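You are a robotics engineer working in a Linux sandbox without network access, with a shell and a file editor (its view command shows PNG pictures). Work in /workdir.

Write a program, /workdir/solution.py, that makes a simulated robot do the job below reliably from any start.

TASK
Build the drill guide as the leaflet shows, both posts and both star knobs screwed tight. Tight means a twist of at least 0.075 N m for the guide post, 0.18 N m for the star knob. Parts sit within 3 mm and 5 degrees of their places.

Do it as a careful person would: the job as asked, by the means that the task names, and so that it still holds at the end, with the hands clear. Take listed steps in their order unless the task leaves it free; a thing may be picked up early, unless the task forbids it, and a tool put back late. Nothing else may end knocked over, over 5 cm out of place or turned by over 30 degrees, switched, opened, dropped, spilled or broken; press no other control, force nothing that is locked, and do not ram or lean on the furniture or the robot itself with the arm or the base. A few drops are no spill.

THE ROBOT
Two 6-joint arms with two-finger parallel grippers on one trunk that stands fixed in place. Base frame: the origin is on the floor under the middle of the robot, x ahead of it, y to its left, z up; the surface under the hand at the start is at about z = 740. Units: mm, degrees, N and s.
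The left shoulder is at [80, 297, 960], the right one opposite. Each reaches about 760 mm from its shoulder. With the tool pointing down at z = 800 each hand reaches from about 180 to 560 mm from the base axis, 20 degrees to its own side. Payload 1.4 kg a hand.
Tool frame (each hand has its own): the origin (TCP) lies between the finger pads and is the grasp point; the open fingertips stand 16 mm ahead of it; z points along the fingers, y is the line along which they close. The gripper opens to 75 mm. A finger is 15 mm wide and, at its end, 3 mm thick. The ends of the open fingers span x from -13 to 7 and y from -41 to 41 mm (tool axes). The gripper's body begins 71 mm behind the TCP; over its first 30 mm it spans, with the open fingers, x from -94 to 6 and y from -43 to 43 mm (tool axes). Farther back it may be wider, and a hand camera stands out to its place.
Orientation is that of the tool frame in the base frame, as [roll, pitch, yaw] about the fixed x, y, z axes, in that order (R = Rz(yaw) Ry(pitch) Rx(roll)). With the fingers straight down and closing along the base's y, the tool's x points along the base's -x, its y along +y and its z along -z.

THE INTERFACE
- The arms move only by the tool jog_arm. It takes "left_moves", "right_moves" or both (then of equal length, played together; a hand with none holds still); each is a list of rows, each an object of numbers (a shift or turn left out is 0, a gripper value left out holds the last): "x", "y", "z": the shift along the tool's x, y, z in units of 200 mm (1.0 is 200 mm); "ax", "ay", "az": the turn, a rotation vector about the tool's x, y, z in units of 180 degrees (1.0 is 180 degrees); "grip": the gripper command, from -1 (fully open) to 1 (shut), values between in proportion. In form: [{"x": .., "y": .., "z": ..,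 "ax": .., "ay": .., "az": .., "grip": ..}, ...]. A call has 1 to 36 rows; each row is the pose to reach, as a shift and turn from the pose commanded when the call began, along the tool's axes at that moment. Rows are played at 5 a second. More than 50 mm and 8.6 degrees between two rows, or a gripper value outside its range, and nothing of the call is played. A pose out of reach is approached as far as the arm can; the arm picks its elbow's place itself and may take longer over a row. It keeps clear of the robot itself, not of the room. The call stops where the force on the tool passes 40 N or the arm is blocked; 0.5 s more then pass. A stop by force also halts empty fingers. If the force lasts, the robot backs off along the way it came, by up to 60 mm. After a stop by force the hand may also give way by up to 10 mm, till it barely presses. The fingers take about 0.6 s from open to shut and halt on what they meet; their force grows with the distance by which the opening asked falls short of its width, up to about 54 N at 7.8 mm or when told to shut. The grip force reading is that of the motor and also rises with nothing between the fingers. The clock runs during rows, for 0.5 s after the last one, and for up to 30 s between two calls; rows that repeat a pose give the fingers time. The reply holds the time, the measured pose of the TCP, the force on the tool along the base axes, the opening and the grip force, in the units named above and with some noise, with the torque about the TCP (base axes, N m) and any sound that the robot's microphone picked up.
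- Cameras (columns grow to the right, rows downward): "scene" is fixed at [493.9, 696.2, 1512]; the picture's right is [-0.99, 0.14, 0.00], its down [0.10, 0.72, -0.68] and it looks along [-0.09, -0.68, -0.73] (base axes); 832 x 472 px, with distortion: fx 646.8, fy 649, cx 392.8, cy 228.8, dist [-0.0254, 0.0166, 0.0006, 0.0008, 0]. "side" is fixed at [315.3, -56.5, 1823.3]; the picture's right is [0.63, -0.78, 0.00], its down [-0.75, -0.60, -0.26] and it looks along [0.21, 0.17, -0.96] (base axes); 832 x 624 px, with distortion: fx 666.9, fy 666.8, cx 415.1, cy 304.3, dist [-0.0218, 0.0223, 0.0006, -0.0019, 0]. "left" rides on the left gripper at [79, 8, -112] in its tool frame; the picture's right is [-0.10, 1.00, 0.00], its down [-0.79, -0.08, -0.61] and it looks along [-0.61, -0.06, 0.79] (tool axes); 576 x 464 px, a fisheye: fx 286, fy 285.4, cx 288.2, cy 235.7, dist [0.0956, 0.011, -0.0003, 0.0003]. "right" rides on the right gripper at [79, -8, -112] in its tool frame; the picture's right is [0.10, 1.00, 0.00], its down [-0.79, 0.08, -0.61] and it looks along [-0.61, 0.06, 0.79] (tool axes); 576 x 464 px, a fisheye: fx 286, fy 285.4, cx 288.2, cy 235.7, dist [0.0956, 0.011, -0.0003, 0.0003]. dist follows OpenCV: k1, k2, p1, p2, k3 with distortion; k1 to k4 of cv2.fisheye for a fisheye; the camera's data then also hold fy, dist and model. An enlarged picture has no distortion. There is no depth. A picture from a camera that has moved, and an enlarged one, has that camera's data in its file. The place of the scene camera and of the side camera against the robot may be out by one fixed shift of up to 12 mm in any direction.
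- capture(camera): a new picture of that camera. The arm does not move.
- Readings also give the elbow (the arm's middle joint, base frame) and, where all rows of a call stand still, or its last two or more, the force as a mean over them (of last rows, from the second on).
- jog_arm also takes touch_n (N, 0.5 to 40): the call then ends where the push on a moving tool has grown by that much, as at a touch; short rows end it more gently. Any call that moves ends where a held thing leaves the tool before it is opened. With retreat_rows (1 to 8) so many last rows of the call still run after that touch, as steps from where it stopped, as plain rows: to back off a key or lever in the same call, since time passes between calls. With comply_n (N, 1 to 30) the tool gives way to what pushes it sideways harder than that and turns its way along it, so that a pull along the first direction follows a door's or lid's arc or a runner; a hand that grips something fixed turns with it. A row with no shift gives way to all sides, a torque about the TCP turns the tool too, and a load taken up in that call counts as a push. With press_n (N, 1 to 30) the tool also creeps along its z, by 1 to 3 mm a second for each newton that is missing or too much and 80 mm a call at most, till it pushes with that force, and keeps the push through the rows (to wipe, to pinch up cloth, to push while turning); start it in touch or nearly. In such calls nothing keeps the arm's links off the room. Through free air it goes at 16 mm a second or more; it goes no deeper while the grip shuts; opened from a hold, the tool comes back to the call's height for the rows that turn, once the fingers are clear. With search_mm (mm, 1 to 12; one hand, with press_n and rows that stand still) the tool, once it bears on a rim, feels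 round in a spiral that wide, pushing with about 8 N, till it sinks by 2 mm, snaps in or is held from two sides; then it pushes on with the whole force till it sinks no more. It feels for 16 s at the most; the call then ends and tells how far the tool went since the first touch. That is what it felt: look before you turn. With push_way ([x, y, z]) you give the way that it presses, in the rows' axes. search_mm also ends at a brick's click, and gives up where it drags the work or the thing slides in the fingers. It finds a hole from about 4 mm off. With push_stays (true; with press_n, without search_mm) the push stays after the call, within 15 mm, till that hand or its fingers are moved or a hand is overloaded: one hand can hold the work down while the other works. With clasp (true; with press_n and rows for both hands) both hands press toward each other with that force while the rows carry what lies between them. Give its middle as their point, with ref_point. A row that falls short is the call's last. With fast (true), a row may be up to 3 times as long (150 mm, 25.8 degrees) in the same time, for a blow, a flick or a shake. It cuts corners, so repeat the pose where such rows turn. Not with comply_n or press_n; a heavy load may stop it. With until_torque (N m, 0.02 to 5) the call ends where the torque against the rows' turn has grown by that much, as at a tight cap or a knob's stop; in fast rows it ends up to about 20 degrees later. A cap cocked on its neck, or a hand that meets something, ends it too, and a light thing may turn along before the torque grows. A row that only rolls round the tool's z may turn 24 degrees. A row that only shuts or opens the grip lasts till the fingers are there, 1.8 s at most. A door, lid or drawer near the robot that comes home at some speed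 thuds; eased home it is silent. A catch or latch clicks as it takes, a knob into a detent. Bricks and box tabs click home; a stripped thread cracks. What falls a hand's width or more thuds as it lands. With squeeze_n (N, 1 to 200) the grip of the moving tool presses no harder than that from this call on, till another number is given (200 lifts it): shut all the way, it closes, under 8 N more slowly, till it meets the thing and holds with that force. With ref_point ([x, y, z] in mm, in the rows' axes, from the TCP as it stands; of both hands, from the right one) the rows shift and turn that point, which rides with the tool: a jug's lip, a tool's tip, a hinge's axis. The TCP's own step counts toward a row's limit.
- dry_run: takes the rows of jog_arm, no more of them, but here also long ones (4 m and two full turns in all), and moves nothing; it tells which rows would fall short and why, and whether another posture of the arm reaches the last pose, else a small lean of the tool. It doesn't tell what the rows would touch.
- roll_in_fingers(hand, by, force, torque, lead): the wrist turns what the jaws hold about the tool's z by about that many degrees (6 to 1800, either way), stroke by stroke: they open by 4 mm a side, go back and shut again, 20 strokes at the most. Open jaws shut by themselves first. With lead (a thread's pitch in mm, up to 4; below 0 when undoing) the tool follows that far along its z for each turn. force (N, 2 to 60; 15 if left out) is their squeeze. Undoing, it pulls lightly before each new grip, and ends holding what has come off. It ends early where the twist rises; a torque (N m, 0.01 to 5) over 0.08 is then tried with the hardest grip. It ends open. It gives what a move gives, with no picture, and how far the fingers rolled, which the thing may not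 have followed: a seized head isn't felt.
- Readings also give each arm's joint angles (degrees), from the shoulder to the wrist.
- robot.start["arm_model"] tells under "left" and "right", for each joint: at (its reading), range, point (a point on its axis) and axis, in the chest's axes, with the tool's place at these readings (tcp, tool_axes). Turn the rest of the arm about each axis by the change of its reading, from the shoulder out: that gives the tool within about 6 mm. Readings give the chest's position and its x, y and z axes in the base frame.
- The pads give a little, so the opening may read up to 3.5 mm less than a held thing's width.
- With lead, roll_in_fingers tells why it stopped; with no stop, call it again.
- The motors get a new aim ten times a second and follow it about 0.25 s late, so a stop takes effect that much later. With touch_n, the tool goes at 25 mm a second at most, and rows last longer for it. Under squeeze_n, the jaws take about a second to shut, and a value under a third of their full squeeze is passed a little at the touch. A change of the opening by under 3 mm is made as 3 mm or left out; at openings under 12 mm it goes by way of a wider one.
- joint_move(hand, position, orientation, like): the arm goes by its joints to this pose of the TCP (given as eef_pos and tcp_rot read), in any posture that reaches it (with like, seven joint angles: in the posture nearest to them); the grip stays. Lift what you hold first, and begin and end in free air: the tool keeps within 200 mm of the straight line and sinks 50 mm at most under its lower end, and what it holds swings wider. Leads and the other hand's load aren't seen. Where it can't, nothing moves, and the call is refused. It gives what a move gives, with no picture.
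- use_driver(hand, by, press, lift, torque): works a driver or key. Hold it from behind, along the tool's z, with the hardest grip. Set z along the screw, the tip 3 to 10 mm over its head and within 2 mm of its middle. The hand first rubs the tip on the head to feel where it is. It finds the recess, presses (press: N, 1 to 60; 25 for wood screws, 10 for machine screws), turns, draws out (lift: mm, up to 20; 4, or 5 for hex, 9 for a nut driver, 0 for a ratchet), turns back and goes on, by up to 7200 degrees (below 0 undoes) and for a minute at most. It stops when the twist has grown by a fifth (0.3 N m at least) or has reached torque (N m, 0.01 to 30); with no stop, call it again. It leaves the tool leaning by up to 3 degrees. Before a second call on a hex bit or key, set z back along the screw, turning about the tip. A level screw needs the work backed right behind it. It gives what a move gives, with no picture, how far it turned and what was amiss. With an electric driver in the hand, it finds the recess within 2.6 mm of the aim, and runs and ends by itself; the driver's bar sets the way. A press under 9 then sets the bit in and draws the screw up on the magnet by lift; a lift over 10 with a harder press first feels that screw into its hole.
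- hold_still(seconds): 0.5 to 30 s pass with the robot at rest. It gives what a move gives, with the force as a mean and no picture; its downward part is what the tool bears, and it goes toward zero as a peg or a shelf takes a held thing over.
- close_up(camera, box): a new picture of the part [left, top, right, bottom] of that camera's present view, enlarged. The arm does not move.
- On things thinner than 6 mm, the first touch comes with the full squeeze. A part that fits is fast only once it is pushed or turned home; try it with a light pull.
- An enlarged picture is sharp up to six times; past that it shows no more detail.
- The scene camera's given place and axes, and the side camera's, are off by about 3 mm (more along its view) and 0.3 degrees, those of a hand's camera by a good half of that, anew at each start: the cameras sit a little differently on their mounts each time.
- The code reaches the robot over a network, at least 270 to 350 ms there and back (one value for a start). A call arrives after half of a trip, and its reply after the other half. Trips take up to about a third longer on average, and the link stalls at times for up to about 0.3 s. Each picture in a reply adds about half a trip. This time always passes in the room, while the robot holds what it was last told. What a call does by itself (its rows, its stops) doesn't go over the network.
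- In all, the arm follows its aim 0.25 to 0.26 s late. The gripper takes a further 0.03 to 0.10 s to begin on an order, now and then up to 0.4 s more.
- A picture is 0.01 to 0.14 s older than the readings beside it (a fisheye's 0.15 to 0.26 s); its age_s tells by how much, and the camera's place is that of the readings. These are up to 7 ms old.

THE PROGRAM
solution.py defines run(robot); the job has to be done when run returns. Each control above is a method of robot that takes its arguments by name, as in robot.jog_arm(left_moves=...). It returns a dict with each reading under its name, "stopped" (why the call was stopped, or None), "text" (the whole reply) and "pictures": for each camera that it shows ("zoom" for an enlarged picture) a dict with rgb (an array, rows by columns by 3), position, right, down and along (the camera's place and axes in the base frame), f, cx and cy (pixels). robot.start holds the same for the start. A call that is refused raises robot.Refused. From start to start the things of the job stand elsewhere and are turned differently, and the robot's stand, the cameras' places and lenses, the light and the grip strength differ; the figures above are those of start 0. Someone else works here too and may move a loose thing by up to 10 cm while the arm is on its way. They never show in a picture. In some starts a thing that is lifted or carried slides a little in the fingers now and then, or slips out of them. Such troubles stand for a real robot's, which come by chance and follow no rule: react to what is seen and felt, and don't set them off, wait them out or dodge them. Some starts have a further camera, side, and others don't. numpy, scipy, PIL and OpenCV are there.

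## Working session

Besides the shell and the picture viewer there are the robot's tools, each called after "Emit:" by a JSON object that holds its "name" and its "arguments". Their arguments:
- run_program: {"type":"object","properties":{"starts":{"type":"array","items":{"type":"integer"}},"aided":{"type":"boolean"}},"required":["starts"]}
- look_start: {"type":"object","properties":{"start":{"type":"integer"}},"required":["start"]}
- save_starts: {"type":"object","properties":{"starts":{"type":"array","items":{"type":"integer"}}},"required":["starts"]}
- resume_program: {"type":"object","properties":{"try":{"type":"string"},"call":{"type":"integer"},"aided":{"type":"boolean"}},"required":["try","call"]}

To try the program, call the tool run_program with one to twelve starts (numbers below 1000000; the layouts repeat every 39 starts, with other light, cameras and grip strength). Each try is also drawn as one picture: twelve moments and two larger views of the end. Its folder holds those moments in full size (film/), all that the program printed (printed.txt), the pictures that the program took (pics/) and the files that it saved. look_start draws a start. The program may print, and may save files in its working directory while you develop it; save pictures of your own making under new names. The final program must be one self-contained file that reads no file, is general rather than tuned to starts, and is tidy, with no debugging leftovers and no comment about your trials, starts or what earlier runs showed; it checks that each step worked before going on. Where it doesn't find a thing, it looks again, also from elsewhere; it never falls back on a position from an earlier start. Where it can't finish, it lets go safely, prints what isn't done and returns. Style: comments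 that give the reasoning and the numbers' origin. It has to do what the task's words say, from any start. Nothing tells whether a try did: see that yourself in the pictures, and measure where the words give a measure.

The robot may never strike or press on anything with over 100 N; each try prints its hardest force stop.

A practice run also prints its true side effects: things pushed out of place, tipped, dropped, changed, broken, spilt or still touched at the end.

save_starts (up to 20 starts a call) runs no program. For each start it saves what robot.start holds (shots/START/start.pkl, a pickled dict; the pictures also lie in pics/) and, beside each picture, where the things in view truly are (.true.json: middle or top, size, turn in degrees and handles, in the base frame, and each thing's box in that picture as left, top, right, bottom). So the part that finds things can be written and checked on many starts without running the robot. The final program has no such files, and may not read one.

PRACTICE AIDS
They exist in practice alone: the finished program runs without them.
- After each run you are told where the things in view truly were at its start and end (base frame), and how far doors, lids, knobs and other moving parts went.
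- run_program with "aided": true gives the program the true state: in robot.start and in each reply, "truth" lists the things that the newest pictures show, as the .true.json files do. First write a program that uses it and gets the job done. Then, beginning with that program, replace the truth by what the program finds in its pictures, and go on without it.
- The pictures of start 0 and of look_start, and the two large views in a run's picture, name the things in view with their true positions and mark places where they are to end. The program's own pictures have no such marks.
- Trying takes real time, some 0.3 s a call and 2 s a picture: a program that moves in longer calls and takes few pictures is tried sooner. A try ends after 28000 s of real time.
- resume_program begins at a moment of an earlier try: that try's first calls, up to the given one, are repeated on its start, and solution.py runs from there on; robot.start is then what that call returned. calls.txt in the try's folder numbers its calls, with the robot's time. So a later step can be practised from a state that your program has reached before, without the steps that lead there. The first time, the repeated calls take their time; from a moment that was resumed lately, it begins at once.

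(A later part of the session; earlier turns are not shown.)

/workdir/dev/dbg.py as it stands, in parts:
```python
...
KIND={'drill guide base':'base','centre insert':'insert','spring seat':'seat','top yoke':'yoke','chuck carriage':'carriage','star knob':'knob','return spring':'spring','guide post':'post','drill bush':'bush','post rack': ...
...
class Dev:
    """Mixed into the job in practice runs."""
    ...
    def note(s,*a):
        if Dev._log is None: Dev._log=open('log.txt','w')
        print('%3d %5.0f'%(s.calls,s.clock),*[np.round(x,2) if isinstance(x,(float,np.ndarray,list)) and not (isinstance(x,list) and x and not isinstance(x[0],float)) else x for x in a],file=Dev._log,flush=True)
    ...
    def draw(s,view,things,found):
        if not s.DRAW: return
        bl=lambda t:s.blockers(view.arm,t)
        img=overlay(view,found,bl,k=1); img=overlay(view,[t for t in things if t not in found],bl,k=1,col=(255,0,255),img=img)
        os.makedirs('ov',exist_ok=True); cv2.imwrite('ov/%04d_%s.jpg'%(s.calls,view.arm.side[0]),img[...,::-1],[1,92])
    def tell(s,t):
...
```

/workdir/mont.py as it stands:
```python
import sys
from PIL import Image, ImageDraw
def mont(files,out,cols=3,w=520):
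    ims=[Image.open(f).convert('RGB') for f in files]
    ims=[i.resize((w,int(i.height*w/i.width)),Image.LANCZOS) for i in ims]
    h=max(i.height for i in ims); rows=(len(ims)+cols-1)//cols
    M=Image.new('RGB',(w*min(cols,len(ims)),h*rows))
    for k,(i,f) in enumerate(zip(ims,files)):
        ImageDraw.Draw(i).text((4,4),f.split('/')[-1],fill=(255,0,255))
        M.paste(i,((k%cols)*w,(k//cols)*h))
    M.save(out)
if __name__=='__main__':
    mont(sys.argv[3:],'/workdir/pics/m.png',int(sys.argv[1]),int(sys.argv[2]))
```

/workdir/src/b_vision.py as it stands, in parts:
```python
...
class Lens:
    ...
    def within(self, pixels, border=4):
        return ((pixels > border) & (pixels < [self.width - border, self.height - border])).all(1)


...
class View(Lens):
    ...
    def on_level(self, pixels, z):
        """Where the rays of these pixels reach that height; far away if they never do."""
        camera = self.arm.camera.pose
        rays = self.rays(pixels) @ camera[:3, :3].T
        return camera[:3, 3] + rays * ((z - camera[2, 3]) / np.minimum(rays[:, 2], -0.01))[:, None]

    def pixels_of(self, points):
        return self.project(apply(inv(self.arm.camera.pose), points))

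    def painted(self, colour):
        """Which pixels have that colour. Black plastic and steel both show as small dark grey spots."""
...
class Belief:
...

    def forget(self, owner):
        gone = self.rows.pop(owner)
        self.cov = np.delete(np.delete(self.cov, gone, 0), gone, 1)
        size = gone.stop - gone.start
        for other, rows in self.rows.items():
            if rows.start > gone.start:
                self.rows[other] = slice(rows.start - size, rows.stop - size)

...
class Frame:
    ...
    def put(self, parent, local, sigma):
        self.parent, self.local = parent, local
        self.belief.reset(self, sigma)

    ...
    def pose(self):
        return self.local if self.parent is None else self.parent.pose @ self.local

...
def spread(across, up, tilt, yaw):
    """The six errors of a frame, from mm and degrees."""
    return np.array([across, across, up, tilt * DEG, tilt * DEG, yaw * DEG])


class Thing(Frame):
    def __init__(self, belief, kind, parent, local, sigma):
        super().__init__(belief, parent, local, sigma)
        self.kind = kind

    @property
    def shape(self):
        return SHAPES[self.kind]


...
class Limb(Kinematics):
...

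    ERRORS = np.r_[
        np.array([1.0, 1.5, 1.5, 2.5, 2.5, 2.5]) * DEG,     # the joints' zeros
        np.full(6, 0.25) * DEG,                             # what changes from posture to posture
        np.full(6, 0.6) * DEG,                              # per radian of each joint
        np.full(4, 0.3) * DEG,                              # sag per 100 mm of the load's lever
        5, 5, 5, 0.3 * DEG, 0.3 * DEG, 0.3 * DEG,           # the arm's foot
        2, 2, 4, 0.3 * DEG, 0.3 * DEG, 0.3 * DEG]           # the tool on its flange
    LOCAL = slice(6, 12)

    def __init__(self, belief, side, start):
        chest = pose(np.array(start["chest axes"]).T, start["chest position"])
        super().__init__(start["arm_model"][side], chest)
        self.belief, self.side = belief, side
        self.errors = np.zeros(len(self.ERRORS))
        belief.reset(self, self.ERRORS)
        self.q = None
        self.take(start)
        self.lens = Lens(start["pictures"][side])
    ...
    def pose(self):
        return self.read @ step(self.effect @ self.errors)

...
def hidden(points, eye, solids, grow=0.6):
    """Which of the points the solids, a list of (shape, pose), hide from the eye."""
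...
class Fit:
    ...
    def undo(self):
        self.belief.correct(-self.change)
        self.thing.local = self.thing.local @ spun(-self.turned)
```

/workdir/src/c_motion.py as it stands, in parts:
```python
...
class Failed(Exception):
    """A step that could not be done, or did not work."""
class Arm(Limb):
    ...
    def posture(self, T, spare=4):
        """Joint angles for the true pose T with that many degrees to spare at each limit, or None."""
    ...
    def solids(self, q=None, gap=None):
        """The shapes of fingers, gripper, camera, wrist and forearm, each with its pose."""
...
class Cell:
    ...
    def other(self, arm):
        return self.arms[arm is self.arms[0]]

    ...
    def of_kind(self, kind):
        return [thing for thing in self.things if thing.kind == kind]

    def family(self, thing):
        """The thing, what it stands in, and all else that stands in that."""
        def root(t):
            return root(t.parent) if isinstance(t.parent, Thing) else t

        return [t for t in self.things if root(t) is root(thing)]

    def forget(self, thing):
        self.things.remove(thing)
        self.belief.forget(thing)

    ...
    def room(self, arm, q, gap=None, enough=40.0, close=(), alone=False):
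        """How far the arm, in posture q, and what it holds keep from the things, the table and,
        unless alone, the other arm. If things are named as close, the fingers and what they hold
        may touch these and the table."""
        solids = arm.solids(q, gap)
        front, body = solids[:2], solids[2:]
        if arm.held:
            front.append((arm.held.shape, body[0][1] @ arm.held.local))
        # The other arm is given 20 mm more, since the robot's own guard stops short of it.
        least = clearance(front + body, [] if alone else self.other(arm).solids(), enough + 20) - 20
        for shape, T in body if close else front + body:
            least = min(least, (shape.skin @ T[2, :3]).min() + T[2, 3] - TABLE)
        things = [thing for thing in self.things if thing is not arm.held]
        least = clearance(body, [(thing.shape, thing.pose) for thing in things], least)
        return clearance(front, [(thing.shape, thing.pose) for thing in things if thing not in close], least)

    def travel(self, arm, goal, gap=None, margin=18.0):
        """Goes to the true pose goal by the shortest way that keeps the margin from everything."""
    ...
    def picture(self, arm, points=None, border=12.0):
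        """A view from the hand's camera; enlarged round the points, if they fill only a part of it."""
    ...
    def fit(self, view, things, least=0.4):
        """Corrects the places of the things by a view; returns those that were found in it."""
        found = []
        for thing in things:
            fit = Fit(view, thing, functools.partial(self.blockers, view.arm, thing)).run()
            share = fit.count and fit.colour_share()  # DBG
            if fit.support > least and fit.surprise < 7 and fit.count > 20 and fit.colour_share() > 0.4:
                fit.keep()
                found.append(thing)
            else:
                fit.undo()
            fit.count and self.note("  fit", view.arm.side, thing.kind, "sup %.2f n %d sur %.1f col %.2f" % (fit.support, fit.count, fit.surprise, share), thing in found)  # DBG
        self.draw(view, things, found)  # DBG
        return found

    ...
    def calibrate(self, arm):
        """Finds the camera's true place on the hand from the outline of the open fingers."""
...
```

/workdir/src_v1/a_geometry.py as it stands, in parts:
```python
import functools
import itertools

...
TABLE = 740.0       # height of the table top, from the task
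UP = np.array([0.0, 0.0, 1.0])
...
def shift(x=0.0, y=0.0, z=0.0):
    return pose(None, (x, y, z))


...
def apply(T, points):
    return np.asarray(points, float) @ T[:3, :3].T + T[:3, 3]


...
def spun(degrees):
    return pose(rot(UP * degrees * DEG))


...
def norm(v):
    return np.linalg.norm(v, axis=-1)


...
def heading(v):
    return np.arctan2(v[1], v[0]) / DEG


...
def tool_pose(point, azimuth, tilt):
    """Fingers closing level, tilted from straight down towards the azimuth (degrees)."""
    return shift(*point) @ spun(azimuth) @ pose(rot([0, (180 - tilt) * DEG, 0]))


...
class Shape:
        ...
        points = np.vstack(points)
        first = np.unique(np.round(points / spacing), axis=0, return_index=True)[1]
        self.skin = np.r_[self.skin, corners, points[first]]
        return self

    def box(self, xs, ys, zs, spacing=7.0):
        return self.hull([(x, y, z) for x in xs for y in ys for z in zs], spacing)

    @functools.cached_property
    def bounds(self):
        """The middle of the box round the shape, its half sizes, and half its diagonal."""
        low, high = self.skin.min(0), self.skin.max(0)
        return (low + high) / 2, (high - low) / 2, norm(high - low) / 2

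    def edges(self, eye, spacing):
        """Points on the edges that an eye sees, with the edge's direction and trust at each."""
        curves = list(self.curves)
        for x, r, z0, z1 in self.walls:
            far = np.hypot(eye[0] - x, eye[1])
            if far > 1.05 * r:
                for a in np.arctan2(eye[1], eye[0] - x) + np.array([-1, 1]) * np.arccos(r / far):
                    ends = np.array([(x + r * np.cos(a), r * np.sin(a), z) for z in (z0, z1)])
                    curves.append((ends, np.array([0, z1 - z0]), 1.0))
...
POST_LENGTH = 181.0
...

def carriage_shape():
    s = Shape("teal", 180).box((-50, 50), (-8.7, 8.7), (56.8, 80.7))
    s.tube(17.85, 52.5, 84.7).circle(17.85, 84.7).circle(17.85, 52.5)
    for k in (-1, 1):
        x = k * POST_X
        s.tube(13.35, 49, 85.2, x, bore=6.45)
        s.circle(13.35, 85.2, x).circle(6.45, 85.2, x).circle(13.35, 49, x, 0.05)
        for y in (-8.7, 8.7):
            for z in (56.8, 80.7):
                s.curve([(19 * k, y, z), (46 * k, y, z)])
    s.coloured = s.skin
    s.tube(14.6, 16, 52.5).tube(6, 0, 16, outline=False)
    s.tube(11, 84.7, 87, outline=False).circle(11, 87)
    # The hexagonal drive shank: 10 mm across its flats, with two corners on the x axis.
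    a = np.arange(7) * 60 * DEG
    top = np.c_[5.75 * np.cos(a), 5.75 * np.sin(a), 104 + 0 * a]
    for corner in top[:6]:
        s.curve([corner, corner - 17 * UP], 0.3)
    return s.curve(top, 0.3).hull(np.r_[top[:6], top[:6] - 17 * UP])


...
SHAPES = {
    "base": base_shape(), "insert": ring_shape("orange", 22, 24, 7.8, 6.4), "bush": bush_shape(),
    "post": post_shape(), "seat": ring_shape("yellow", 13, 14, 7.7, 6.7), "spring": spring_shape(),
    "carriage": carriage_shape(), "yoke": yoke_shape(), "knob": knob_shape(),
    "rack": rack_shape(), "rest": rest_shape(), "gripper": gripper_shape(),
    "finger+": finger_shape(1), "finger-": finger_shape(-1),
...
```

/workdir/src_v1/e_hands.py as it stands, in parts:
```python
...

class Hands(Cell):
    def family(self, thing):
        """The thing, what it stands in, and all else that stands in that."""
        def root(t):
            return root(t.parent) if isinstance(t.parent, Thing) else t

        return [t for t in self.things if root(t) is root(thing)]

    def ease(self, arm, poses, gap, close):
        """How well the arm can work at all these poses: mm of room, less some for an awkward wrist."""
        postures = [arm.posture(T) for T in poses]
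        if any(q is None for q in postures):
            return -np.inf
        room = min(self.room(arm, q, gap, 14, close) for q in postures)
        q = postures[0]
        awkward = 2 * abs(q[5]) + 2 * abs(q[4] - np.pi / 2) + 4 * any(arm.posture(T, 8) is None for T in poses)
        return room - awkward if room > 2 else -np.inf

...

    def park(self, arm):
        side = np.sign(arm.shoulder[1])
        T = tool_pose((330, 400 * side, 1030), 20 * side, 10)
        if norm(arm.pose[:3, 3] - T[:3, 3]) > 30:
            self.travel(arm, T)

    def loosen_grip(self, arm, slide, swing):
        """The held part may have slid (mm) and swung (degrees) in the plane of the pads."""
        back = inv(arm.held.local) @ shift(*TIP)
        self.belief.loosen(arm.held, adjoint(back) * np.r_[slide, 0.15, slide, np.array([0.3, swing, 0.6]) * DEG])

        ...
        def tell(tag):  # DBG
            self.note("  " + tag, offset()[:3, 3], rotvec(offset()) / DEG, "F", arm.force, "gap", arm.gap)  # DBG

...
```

```bash
cd /workdir; cat > src/d_finding.py <<'E'


# ---------------------------------------------------------------------------------------------
# Finding the things on the table
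# ---------------------------------------------------------------------------------------------

COUNTS = {"base": 1, "carriage": 1, "yoke": 1, "insert": 1, "seat": 2, "knob": 2, "spring": 2,
          "rack": 1, "bush": 1, "post": 2}
RACK_SLOTS = (("post", 0, 6), ("post", -65, 6), ("bush", 60, 14))   # x along the rack, and z
REST_HEIGHT = 14.0      # of the carriage's lowest point, as it lies on its rest
REACH = 750.0           # beyond this from both shoulders nothing can be picked up

# Poses to look from: x, y (to the hand's own side), azimuth and tilt. The camera sees from about
# the tilt to 40 degrees beyond it, so the first two cover the table's near and far half.
LOOKOUTS = ((360, 215, 0, 8), (450, 200, 0, 26), (400, 60, -20, 15), (400, 400, 0, 15),
            (290, 250, 0, 0), (480, 60, -25, 30), (480, 380, 20, 30))
LOOKOUT_HEIGHT = 1030.0     # 85 mm over the finished guide


class Finder(Cell):
    def in_reach(self, points):
        far = np.min([norm((points - arm.shoulder)[..., :2]) for arm in self.arms], 0)
        return (far < REACH) & (points[..., 0] > 120)

    def loose(self, kind):
        """The things of that kind that are neither built in nor held."""
        return [t for t in self.of_kind(kind) if t.parent is None or t.parent.kind == "rack"]

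    def unexplained(self, view, points, seen):
        """Which of the points show neither the robot nor a thing just seen, nor what stands in that."""
        arm, eye = view.arm, view.arm.camera.pose[:3, 3]
        known = [(t.shape, t.pose) for t in self.things if t in seen or t.parent in seen + self.arms]
        return ~(hidden(points, eye, arm.solids()[:3], 3) | hidden(points, eye, known, 4)
                 | hidden(points, eye, self.other(arm).solids(), 25))

    def blob_guesses(self, view, mask, kinds, seen):
        """Takes the largest unexplained patch that has the size of one of these kinds out of the
        mask, and returns each kind that it might be, with its pose."""
        rows, columns = np.nonzero(mask)
        mask[rows, columns] = self.unexplained(view, view.on_level(np.c_[columns, rows], TABLE), seen)
        count, labels = cv2.connectedComponents(cv2.morphologyEx(np.uint8(mask), cv2.MORPH_CLOSE, np.ones((3, 3))))
        sizes = np.bincount(labels.ravel())
        for label in sorted((i for i in range(1, count) if sizes[i] > 20), key=lambda i: -sizes[i]):
            blob, guesses = np.argwhere(labels == label)[:, ::-1], []
            for kind in kinds:
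                skin, foot = SHAPES[kind].coloured, TABLE + REST_HEIGHT * (kind == "carriage")
                spots = view.on_level(blob, foot + skin[:, 2].mean())[:, :2]
                longest = np.linalg.eigh(np.cov(spots.T))[1][:, 1]
                T = shift(*spots.mean(0), foot) @ spun(heading(longest))
                if self.in_reach(T[:3, 3]) and 0.2 < len(blob) / ConvexHull(view.pixels_of(apply(T, skin))).volume < 1.7:
                    guesses.append((kind, T))
            if guesses:
                mask[labels == label] = False
                return guesses
        return []

    def rack_guesses(self, view, seen):
        """The rack is of the table's own colour, so it is sought by its outline: the picture is laid
        flat at the heights of its top and its foot, and a rectangle is slid over both."""
        cell, half = 3.0, 36
        length, width, height = 2 * SHAPES["rack"].bounds[1]
        grid = np.stack(np.meshgrid(np.arange(200, 860, cell), np.arange(-600, 600, cell), TABLE), 3)[:, :, 0]
        slopes = []
        for z in (height, 0):
            points = grid.reshape(-1, 3) + z * UP
            pixels = view.pixels_of(points)
            usable = view.within(pixels, 8)
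            usable[usable] = self.unexplained(view, points[usable], seen)
            flat = cv2.remap(view.log.mean(2), np.float32(pixels).reshape(len(grid), -1, 2), None, cv2.INTER_LINEAR)
            slopes.append([cv2.Sobel(flat, -1, *order) / 8 * usable.reshape(flat.shape) for order in ((1, 0), (0, 1))])
        scores = np.zeros((45, *grid.shape[:2]))
        for i, (turn, sides) in itertools.product(range(45), ((0, (length, width)), (90, (width, length)))):
            T, lines = spun(4 * i + turn), np.zeros((2 * half + 1,) * 2, np.float32)
            for side in (-1, 1):
                ends = apply(T, np.c_[np.array([(-1, side), (1, side)]) * sides / 2, [0, 0]])
                cv2.line(lines, *np.round(ends[:, :2] / cell + half).astype(int).tolist(), 1.0)
            lines *= sides[0] / (length + width) / lines.sum()
            for weight, (gx, gy) in zip((1, 0.5), slopes):
                clear = (np.abs(gx * T[0, 1] + gy * T[1, 1]) - np.abs(gx * T[0, 0] + gy * T[1, 0])).clip(0)
                scores[i] += weight * cv2.filter2D(np.float32(clear / (clear + 0.03)), -1, lines)
        best = scores.max(0) * self.in_reach(grid)
        for _ in range(3):
            at = np.unravel_index(best.argmax(), best.shape)
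            self.note("  rack guess", grid[at], 4 * scores.argmax(0)[at], best[at])  # DBG
            if best[at] > 0.25:
                yield [("rack", shift(*grid[at]) @ spun(4 * scores.argmax(0)[at] + turn)) for turn in (0, 180)]
            best[norm(grid - grid[at]) < 15] = 0

    def enter(self, kind, T, seen):
        """Lists a thing at a rough pose: as a known one that has moved, if it is near that or if all
        of its kind are known already, and else as a new one. Returns it and what stands in it."""
        sigma = spread(100, 0.1, 0.05, {"rack": 3, "knob": 15}.get(kind, 8) * bool(SHAPES[kind].period))
        far, old = min(((norm(t.pose[:3, 3] - T[:3, 3]), t) for t in self.loose(kind) if t not in seen),
                       key=lambda pair: pair[0], default=(np.inf, None))
        if old and (far < 25 or len(self.of_kind(kind)) == COUNTS[kind]):
            flipped = kind == "base" and old.pose[:3, 0] @ T[:3, 0] < 0
            old.put(None, T @ spun(180 * flipped), sigma)
            return self.family(old)
        group = [Thing(self.belief, kind, None, T, sigma)]
        for part, x, z in RACK_SLOTS if kind == "rack" else ():
            group.append(Thing(self.belief, part, group[0], shift(x, 0, z), spread(0.7, 0.3, 1.5 * (part == "post"), 0)))
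        self.things = self.things + group
        return group

    def identify(self, arm, guesses, seen):
        """Tries the guesses in one enlarged picture. Enters the best and returns it, if it matches."""
        points = [apply(T, SHAPES[kind].skin) for kind, T in guesses]
        points += [apply(T, [(-65, 0, POST_LENGTH)]) for kind, T in guesses if kind == "rack"]
        view = self.picture(arm, np.vstack(points), 15)
        best, things = (0.42, None), self.things
        for kind, T in guesses:
            with self.belief.trial():
                group = self.enter(kind, T, seen)
                found = self.fit(view, group if kind == "rack" else group[:1], 0.3)
                support = sum(t.support for t in found) / (len(group) if kind == "rack" else 1)
                self.note("  try", kind, T[:2, 3], "%.2f" % support)  # DBG
                if group[0] in found and support > best[0]:
                    best = support, (kind, T)
            self.things = things
        if best[1] is None:
            return []
        group = self.enter(*best[1], seen)
        self.fit(view, group, 0.3)
        [self.tell(t) for t in group]  # DBG
        if group[0].kind == "carriage":
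            for rest in self.of_kind("rest"):
                self.forget(rest)
            self.things = self.things + [
                Thing(self.belief, "rest", None, shift(z=-REST_HEIGHT) @ group[0].pose, np.zeros(6))]
        return group

    def scan(self, arm):
        """Looks over the table: checks the known things, enters new and moved ones, returns all seen."""
        view = self.picture(arm)
        if arm.table_tint is None:
            # From a lookout, the middle of the picture's upper half is nearly all table.
            arm.table_tint = np.median(view.tint[60:200, 160:420], (0, 1))
        standing = [t for t in self.things if t.kind != "rest" and t.parent not in self.arms]
        seen = self.fit(view, sorted(standing, key=lambda t: (t.kind != "base", t.parent is not None)))

        def seek(*kinds):
            mask = view.painted(SHAPES[kinds[0]].colour)
            for _ in range(6):
                wanted = [kind for kind in kinds if len(self.of_kind(kind)) < COUNTS[kind]
                          or any(t not in seen for t in self.loose(kind))]
                guesses = wanted and self.blob_guesses(view, mask, wanted, seen)
                if not guesses:
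                    break
                seen.extend(self.identify(arm, guesses, seen))

        # The base comes first: its outline also tells how the camera truly stands to the table.
        seek("base", "carriage")
        for kind in ("yoke", "insert", "seat"):
            seek(kind)
        seen += self.of_kind("rest")
        if all(rack.missed and len(self.family(rack)) > 1 for rack in self.of_kind("rack")):
            for guesses in self.rack_guesses(view, seen):
                seen += self.identify(arm, guesses, seen)
                if any(t.kind == "rack" for t in seen):
                    break
        seek("knob", "spring")
        return seen

    def lookouts(self):
        """The arms and poses to look over the table from."""
        for x, y, azimuth, tilt in LOOKOUTS:
            for arm in self.arms[::-1]:
                side = np.sign(arm.shoulder[1])
                yield arm, tool_pose((x, y * side, LOOKOUT_HEIGHT), azimuth * side, tilt)

    def park(self, arm):
        """Takes the hand out of the other's way, high up at its own side."""
        side = np.sign(arm.shoulder[1])
        T = tool_pose((330, 400 * side, LOOKOUT_HEIGHT), 20 * side, 10)
        if norm(arm.pose[:3, 3] - T[:3, 3]) > 30:
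            self.travel(arm, T)

    def go_looking(self, arm, T):
        if self.room(arm, arm.posture(T, 0)) < 30:
            self.park(self.other(arm))
        self.travel(arm, T, None if arm.held else 75)

    def survey(self):
        """Finds all things, from as many lookouts as it takes."""
        for i, (arm, T) in enumerate(self.lookouts()):
            if i >= 4 and all(len(self.of_kind(kind)) == count for kind, count in COUNTS.items()):
                break
            self.go_looking(arm, T)
            if i < 2:
                self.calibrate(arm)
            self.scan(arm)

    def search(self, kind, near):
        """Looks for a loose thing of that kind from one lookout after another, the nearest first."""
        def distance(lookout):
            T = lookout[1]
            return norm(apply(T, (-100, 0, 260))[:2] - near[:2])

        for arm, T in sorted(self.lookouts(), key=distance):
            self.go_looking(arm, T)
            seen = self.scan(arm)
            found = [t for t in self.loose(kind) if t in seen]
            if found:
                return found[0]
        raise Failed("the %s is nowhere to be seen" % kind)
E
python3 - <<'E'
p='/workdir/src/b_vision.py'; s=open(p).read()
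s=s.replace('''    def forget(self, owner):''','''    @contextlib.contextmanager
    def trial(self):
        """Whatever is learnt or added within this is forgotten again."""
        saved = self.cov.copy(), dict(self.rows), [dict(vars(owner)) for owner in self.rows]
        yield
        self.cov, self.rows, states = saved
        for owner, state in zip(self.rows, states):
            vars(owner).update(state)

    def forget(self, owner):''')
s=s.replace('''        self.kind = kind

''','''        self.kind = kind
        self.support = 0.0      # the share of its edges that the last look found
        self.missed = False     # it should have shown well in the last look, and did not

''')
s=s.replace('''    LOCAL = slice(6, 12)
''','''    LOCAL = slice(6, 12)
    kind = "arm"
''')
open(p,'w').write(s)
p='/workdir/src/a_geometry.py'; s=open(p).read()
s=s.replace("import functools\n","import contextlib\nimport functools\n")
s=s.replace('''    @functools.cached_property
    def bounds(self):''','''    @functools.cached_property
    def coloured(self):
        """The part of the skin that has the shape's colour."""
        return self.skin

    @functools.cached_property
    def bounds(self):''')
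open(p,'w').write(s)
p='/workdir/src/c_motion.py'; s=open(p).read()
s=s.replace('''        self.things.remove(thing)
''','''        self.things = [t for t in self.things if t is not thing]
''')
s=s.replace('''                fit.undo()
            fit.count and''','''                fit.undo()
            thing.support, thing.missed = fit.support, thing not in found and fit.count > 100
            fit.count and''')
s=s.replace('''        things = [thing for thing in self.things if thing is not arm.held]''','''        things = [thing for thing in self.things if thing is not arm.held]''')
open(p,'w').write(s)
p='/workdir/src/e_hands.py'; s=open(p).read()
s=s.replace("class Hands(Cell):","class Hands(Finder):")
a=s.index("    def family(self"); b=s.index("    def ease(")
s=s[:a]+s[b:]
a=s.index("    def park(self"); b=s.index("    def loosen_grip(")
s=s[:a]+s[b:]
open(p,'w').write(s)
E
./build.sh; cat > dev/x7.py <<'E'
from dbg import *
class J(Dev,Hands): pass
def run(robot):
    s=J(robot); s.truth=robot.start['truth']; t0=time.time()
    s.survey()
    s.note('RESULT',{k:len(s.of_kind(k)) for k in COUNTS if len(s.of_kind(k))!=COUNTS[k]},'real',time.time()-t0)
    out=[]
    for t in s.things:
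        c=apply(t.pose,t.shape.bounds[0]); tr=[x for x in robot.start['truth']+s.truth if KIND.get(x['name'])==t.kind]
        if tr: d=min((c-x['centre'] for x in tr),key=norm); out.append('%s %d,%d'%(t.kind,d[0],d[1]))
    s.note('ERR',' | '.join(out))
E
sed -i 's/^from x[0-9]* import run/from x7 import run/' solution.py; python3 - <<'E'
p='/workdir/dev/dbg.py'; s=open(p).read()
s=s.replace("cv2.imwrite('ov/%04d_%s.jpg'%(s.calls,view.arm.side[0])","Dev._n+=1; cv2.imwrite('ov/%04d_%s%d.jpg'%(s.calls,view.arm.side[0],Dev._n%10)")
open(p,'w').write(s)
E
```

```text
(no output)
```

Emit:
{"name": "run_program", "arguments": {"starts": [0], "aided": true}}

```text
start 0: the program ran to its end; ended at 26 s after 25 calls; force stops 0; side effects: none; picture: runs/022_start0/film.png
truly, at the start (base frame, mm): drill guide base middle [474.0, 3.0, 753.0], turned -98.0 degrees; centre insert middle [495.0, 184.0, 752.0], turned -59.0 degrees; drill bush middle [682.0, 202.0, 770.0], turned -81.0 degrees; spring seat middle [429.0, 233.0, 747.0], turned -120.0 degrees; return spring middle [371.0, 208.0, 767.0], turned -65.0 degrees; spring seat middle [440.0, 293.0, 747.0], turned -62.0 degrees; return spring middle [362.0, 322.0, 767.0], turned -71.0 degrees; chuck carriage middle [700.0, -139.0, 806.0], turned -65.0 degrees; top yoke middle [442.0, -204.0, 748.0], turned -111.0 degrees; guide post middle [664.0, 325.0, 836.0], turned 9.0 degrees; star knob middle [541.0, -185.0, 750.0], turned 31.0 degrees; guide post middle [673.0, 261.0, 836.0], turned 9.0 degrees; star knob middle [506.0, -314.0, 750.0], turned 0.0 degrees; post rack middle [673.0, 261.0, 757.0], turned -81.0 degrees
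truly, at the end (base frame, mm): drill guide base middle [474.0, 3.0, 753.0], turned -98.0 degrees; centre insert middle [495.0, 184.0, 752.0], turned -59.0 degrees; drill bush middle [682.0, 202.0, 770.0], turned -81.0 degrees; spring seat middle [429.0, 233.0, 747.0], turned -120.0 degrees; return spring middle [371.0, 208.0, 767.0], turned -65.0 degrees; spring seat middle [440.0, 293.0, 747.0], turned -62.0 degrees; return spring middle [362.0, 322.0, 767.0], turned -71.0 degrees; chuck carriage middle [700.0, -139.0, 806.0], turned -65.0 degrees; top yoke middle [442.0, -204.0, 748.0], turned -111.0 degrees; guide post middle [664.0, 325.0, 836.0], turned 9.0 degrees; star knob middle [541.0, -185.0, 750.0], turned 31.0 degrees; guide post middle [673.0, 261.0, 836.0], turned 9.0 degrees; star knob middle [506.0, -314.0, 750.0], turned 0.0 degrees; post rack middle [673.0, 261.0, 757.0], turned -81.0 degrees; carriage rest middle [700.0, -139.0, 776.0], turned -65.0 degrees
```

```bash
cd /workdir; cat runs/022*/log.txt | grep -v -E "fit|believed" | cut -c1-200 | tail -60
```

```text
  0     0 travel right 1 7 [ 360. -215. 1030.] [38. 38.]
  2     2   finger 0.97 1.04 [ 0.81  0.6  -1.6  -0.05  0.03 -0.05]
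  2     2   finger 0.97 0.63 [ 1.37  0.3  -2.48 -0.04  0.   -0.05]
  4     2   try base [482.05  -5.29] 0.78
  4     2   try carriage [440.13 -47.17] 0.00
  5     2   try carriage [ 688.83 -126.46] 0.81
  6     2   try yoke [ 436.79 -203.05] 0.77
  7     2   try insert [489.04 189.94] 0.79
  8     2   try seat [421.86 236.99] 0.73
  9     2   try seat [431.99 297.78] 0.69
  9     2   rack guess [665. 267. 740.] 96 0.71
 10     2   try rack [665. 267.] 0.35
 10     2   try rack [665. 267.] 0.49
 11     2   try knob [ 535.28 -182.69] 0.75
 11     2   try spring [ 524.36 -184.22] 0.00
 12     2   try knob [ 497.42 -312.15] 0.73
 12     2   try spring [ 488.   -308.52] 0.00
 13     2   try spring [368.55 208.52] 0.47
 14     2   try spring [706.5  626.22] 0.00
 14     2 travel left 1 2 [ 360.  215. 1030.] [38. 38.]
 16    15   finger 0.94 0.55 [-0.3   0.09  0.65  0.02  0.01 -0.06]
 16    15   finger 0.96 0.55 [-0.75  0.26  1.25  0.01  0.04 -0.07]
 18    15   try seat [431.92 228.19] 0.70
 19    15   try spring [368.01 317.97] 0.57
 19    15 travel right 1 4 [ 450. -200. 1030.] [38. 38.]
 22    20   try spring [ 555.94 -595.53] 0.00
 22    20 travel left 1 4 [ 450.  200. 1030.] [38. 38.]
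 25    24   try spring [532.61 622.5 ] 0.00
 25    24 RESULT {} real 30.47
 25    24 ERR base -10,-8 | carriage -14,-11 | rest -7,3 | yoke -12,-9 | insert -8,-9 | seat -5,-8 | seat -6,-9 | rack -7,-12 | post -7,-12 | post -7,-11 | bush -8,-13 | knob -12,-10 | knob -14,-11 | 
```

```bash
cd /workdir; grep -E "fit" runs/022*/log.txt | grep -E "^ +(10|13|19|21|24) " | cut -c1-90 | awk '{$2="";print}' | paste - - | cut -c1-150; python3 mont.py 4 440 $(ls runs/022*/ov/0010* | tail -1) $(ls runs/022*/ov/0013* | tail -1) $(ls runs/022*/ov/0019* | tail -1) $(ls runs/022*/ov/0024* | head -1)
```

```text
10  fit right rack sup 0.74 n 216 sur 1.3 col 1.00 True	10  fit right post sup 0.65 n 166 sur 1.2 col 1.00 True
10  fit right post sup 0.07 n 171 sur 1.1 col 1.00 False	10  fit right rack sup 0.76 n 216 sur 1.3 col 1.00 True
10  fit right post sup 0.64 n 166 sur 1.1 col 1.00 True	10  fit right post sup 0.58 n 154 sur 1.3 col 1.00 True
10  fit right bush sup 0.60 n 19 sur 0.6 col 1.00 False	10  fit right rack sup 0.76 n 216 sur 1.3 col 1.00 True
10  fit right post sup 0.64 n 166 sur 1.1 col 1.00 True	10  fit right post sup 0.58 n 154 sur 1.3 col 1.00 True
10  fit right bush sup 0.60 n 19 sur 0.6 col 1.00 False	13  fit right spring sup 0.47 n 85 sur 0.6 col 1.00 True
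13  fit right spring sup 0.47 n 85 sur 0.6 col 1.00 True	19  fit left spring sup 0.57 n 223 sur 0.7 col 1.00 True
19  fit left spring sup 0.57 n 223 sur 0.7 col 1.00 True	21  fit right base sup 0.71 n 276 sur 1.8 col 0.93 True
21  fit right carriage sup 0.70 n 151 sur 3.8 col 0.79 True	21  fit right yoke sup 0.80 n 73 sur 4.0 col 0.97 True
21  fit right insert sup 0.65 n 46 sur 3.2 col 0.95 True	21  fit right rack sup 0.67 n 72 sur 2.8 col 1.00 True
21  fit right knob sup 0.76 n 54 sur 0.9 col 1.00 True	21  fit right knob sup 0.71 n 56 sur 0.6 col 1.00 True
21  fit right post sup 0.69 n 53 sur 4.2 col 1.00 True	21  fit right post sup 0.63 n 50 sur 1.5 col 1.00 True
24  fit left base sup 0.68 n 280 sur 3.1 col 0.92 True	24  fit left carriage sup 0.60 n 117 sur 2.9 col 0.70 True
24  fit left yoke sup 0.65 n 32 sur 2.1 col 0.93 True	24  fit left insert sup 0.69 n 68 sur 4.4 col 0.96 True
24  fit left rack sup 0.67 n 103 sur 0.9 col 1.00 True	24  fit left knob sup 0.54 n 42 sur 0.7 col 1.00 True
24  fit left post sup 0.72 n 81 sur 3.5 col 1.00 True	24  fit left post sup 0.80 n 55 sur 1.6 col 1.00 True
```

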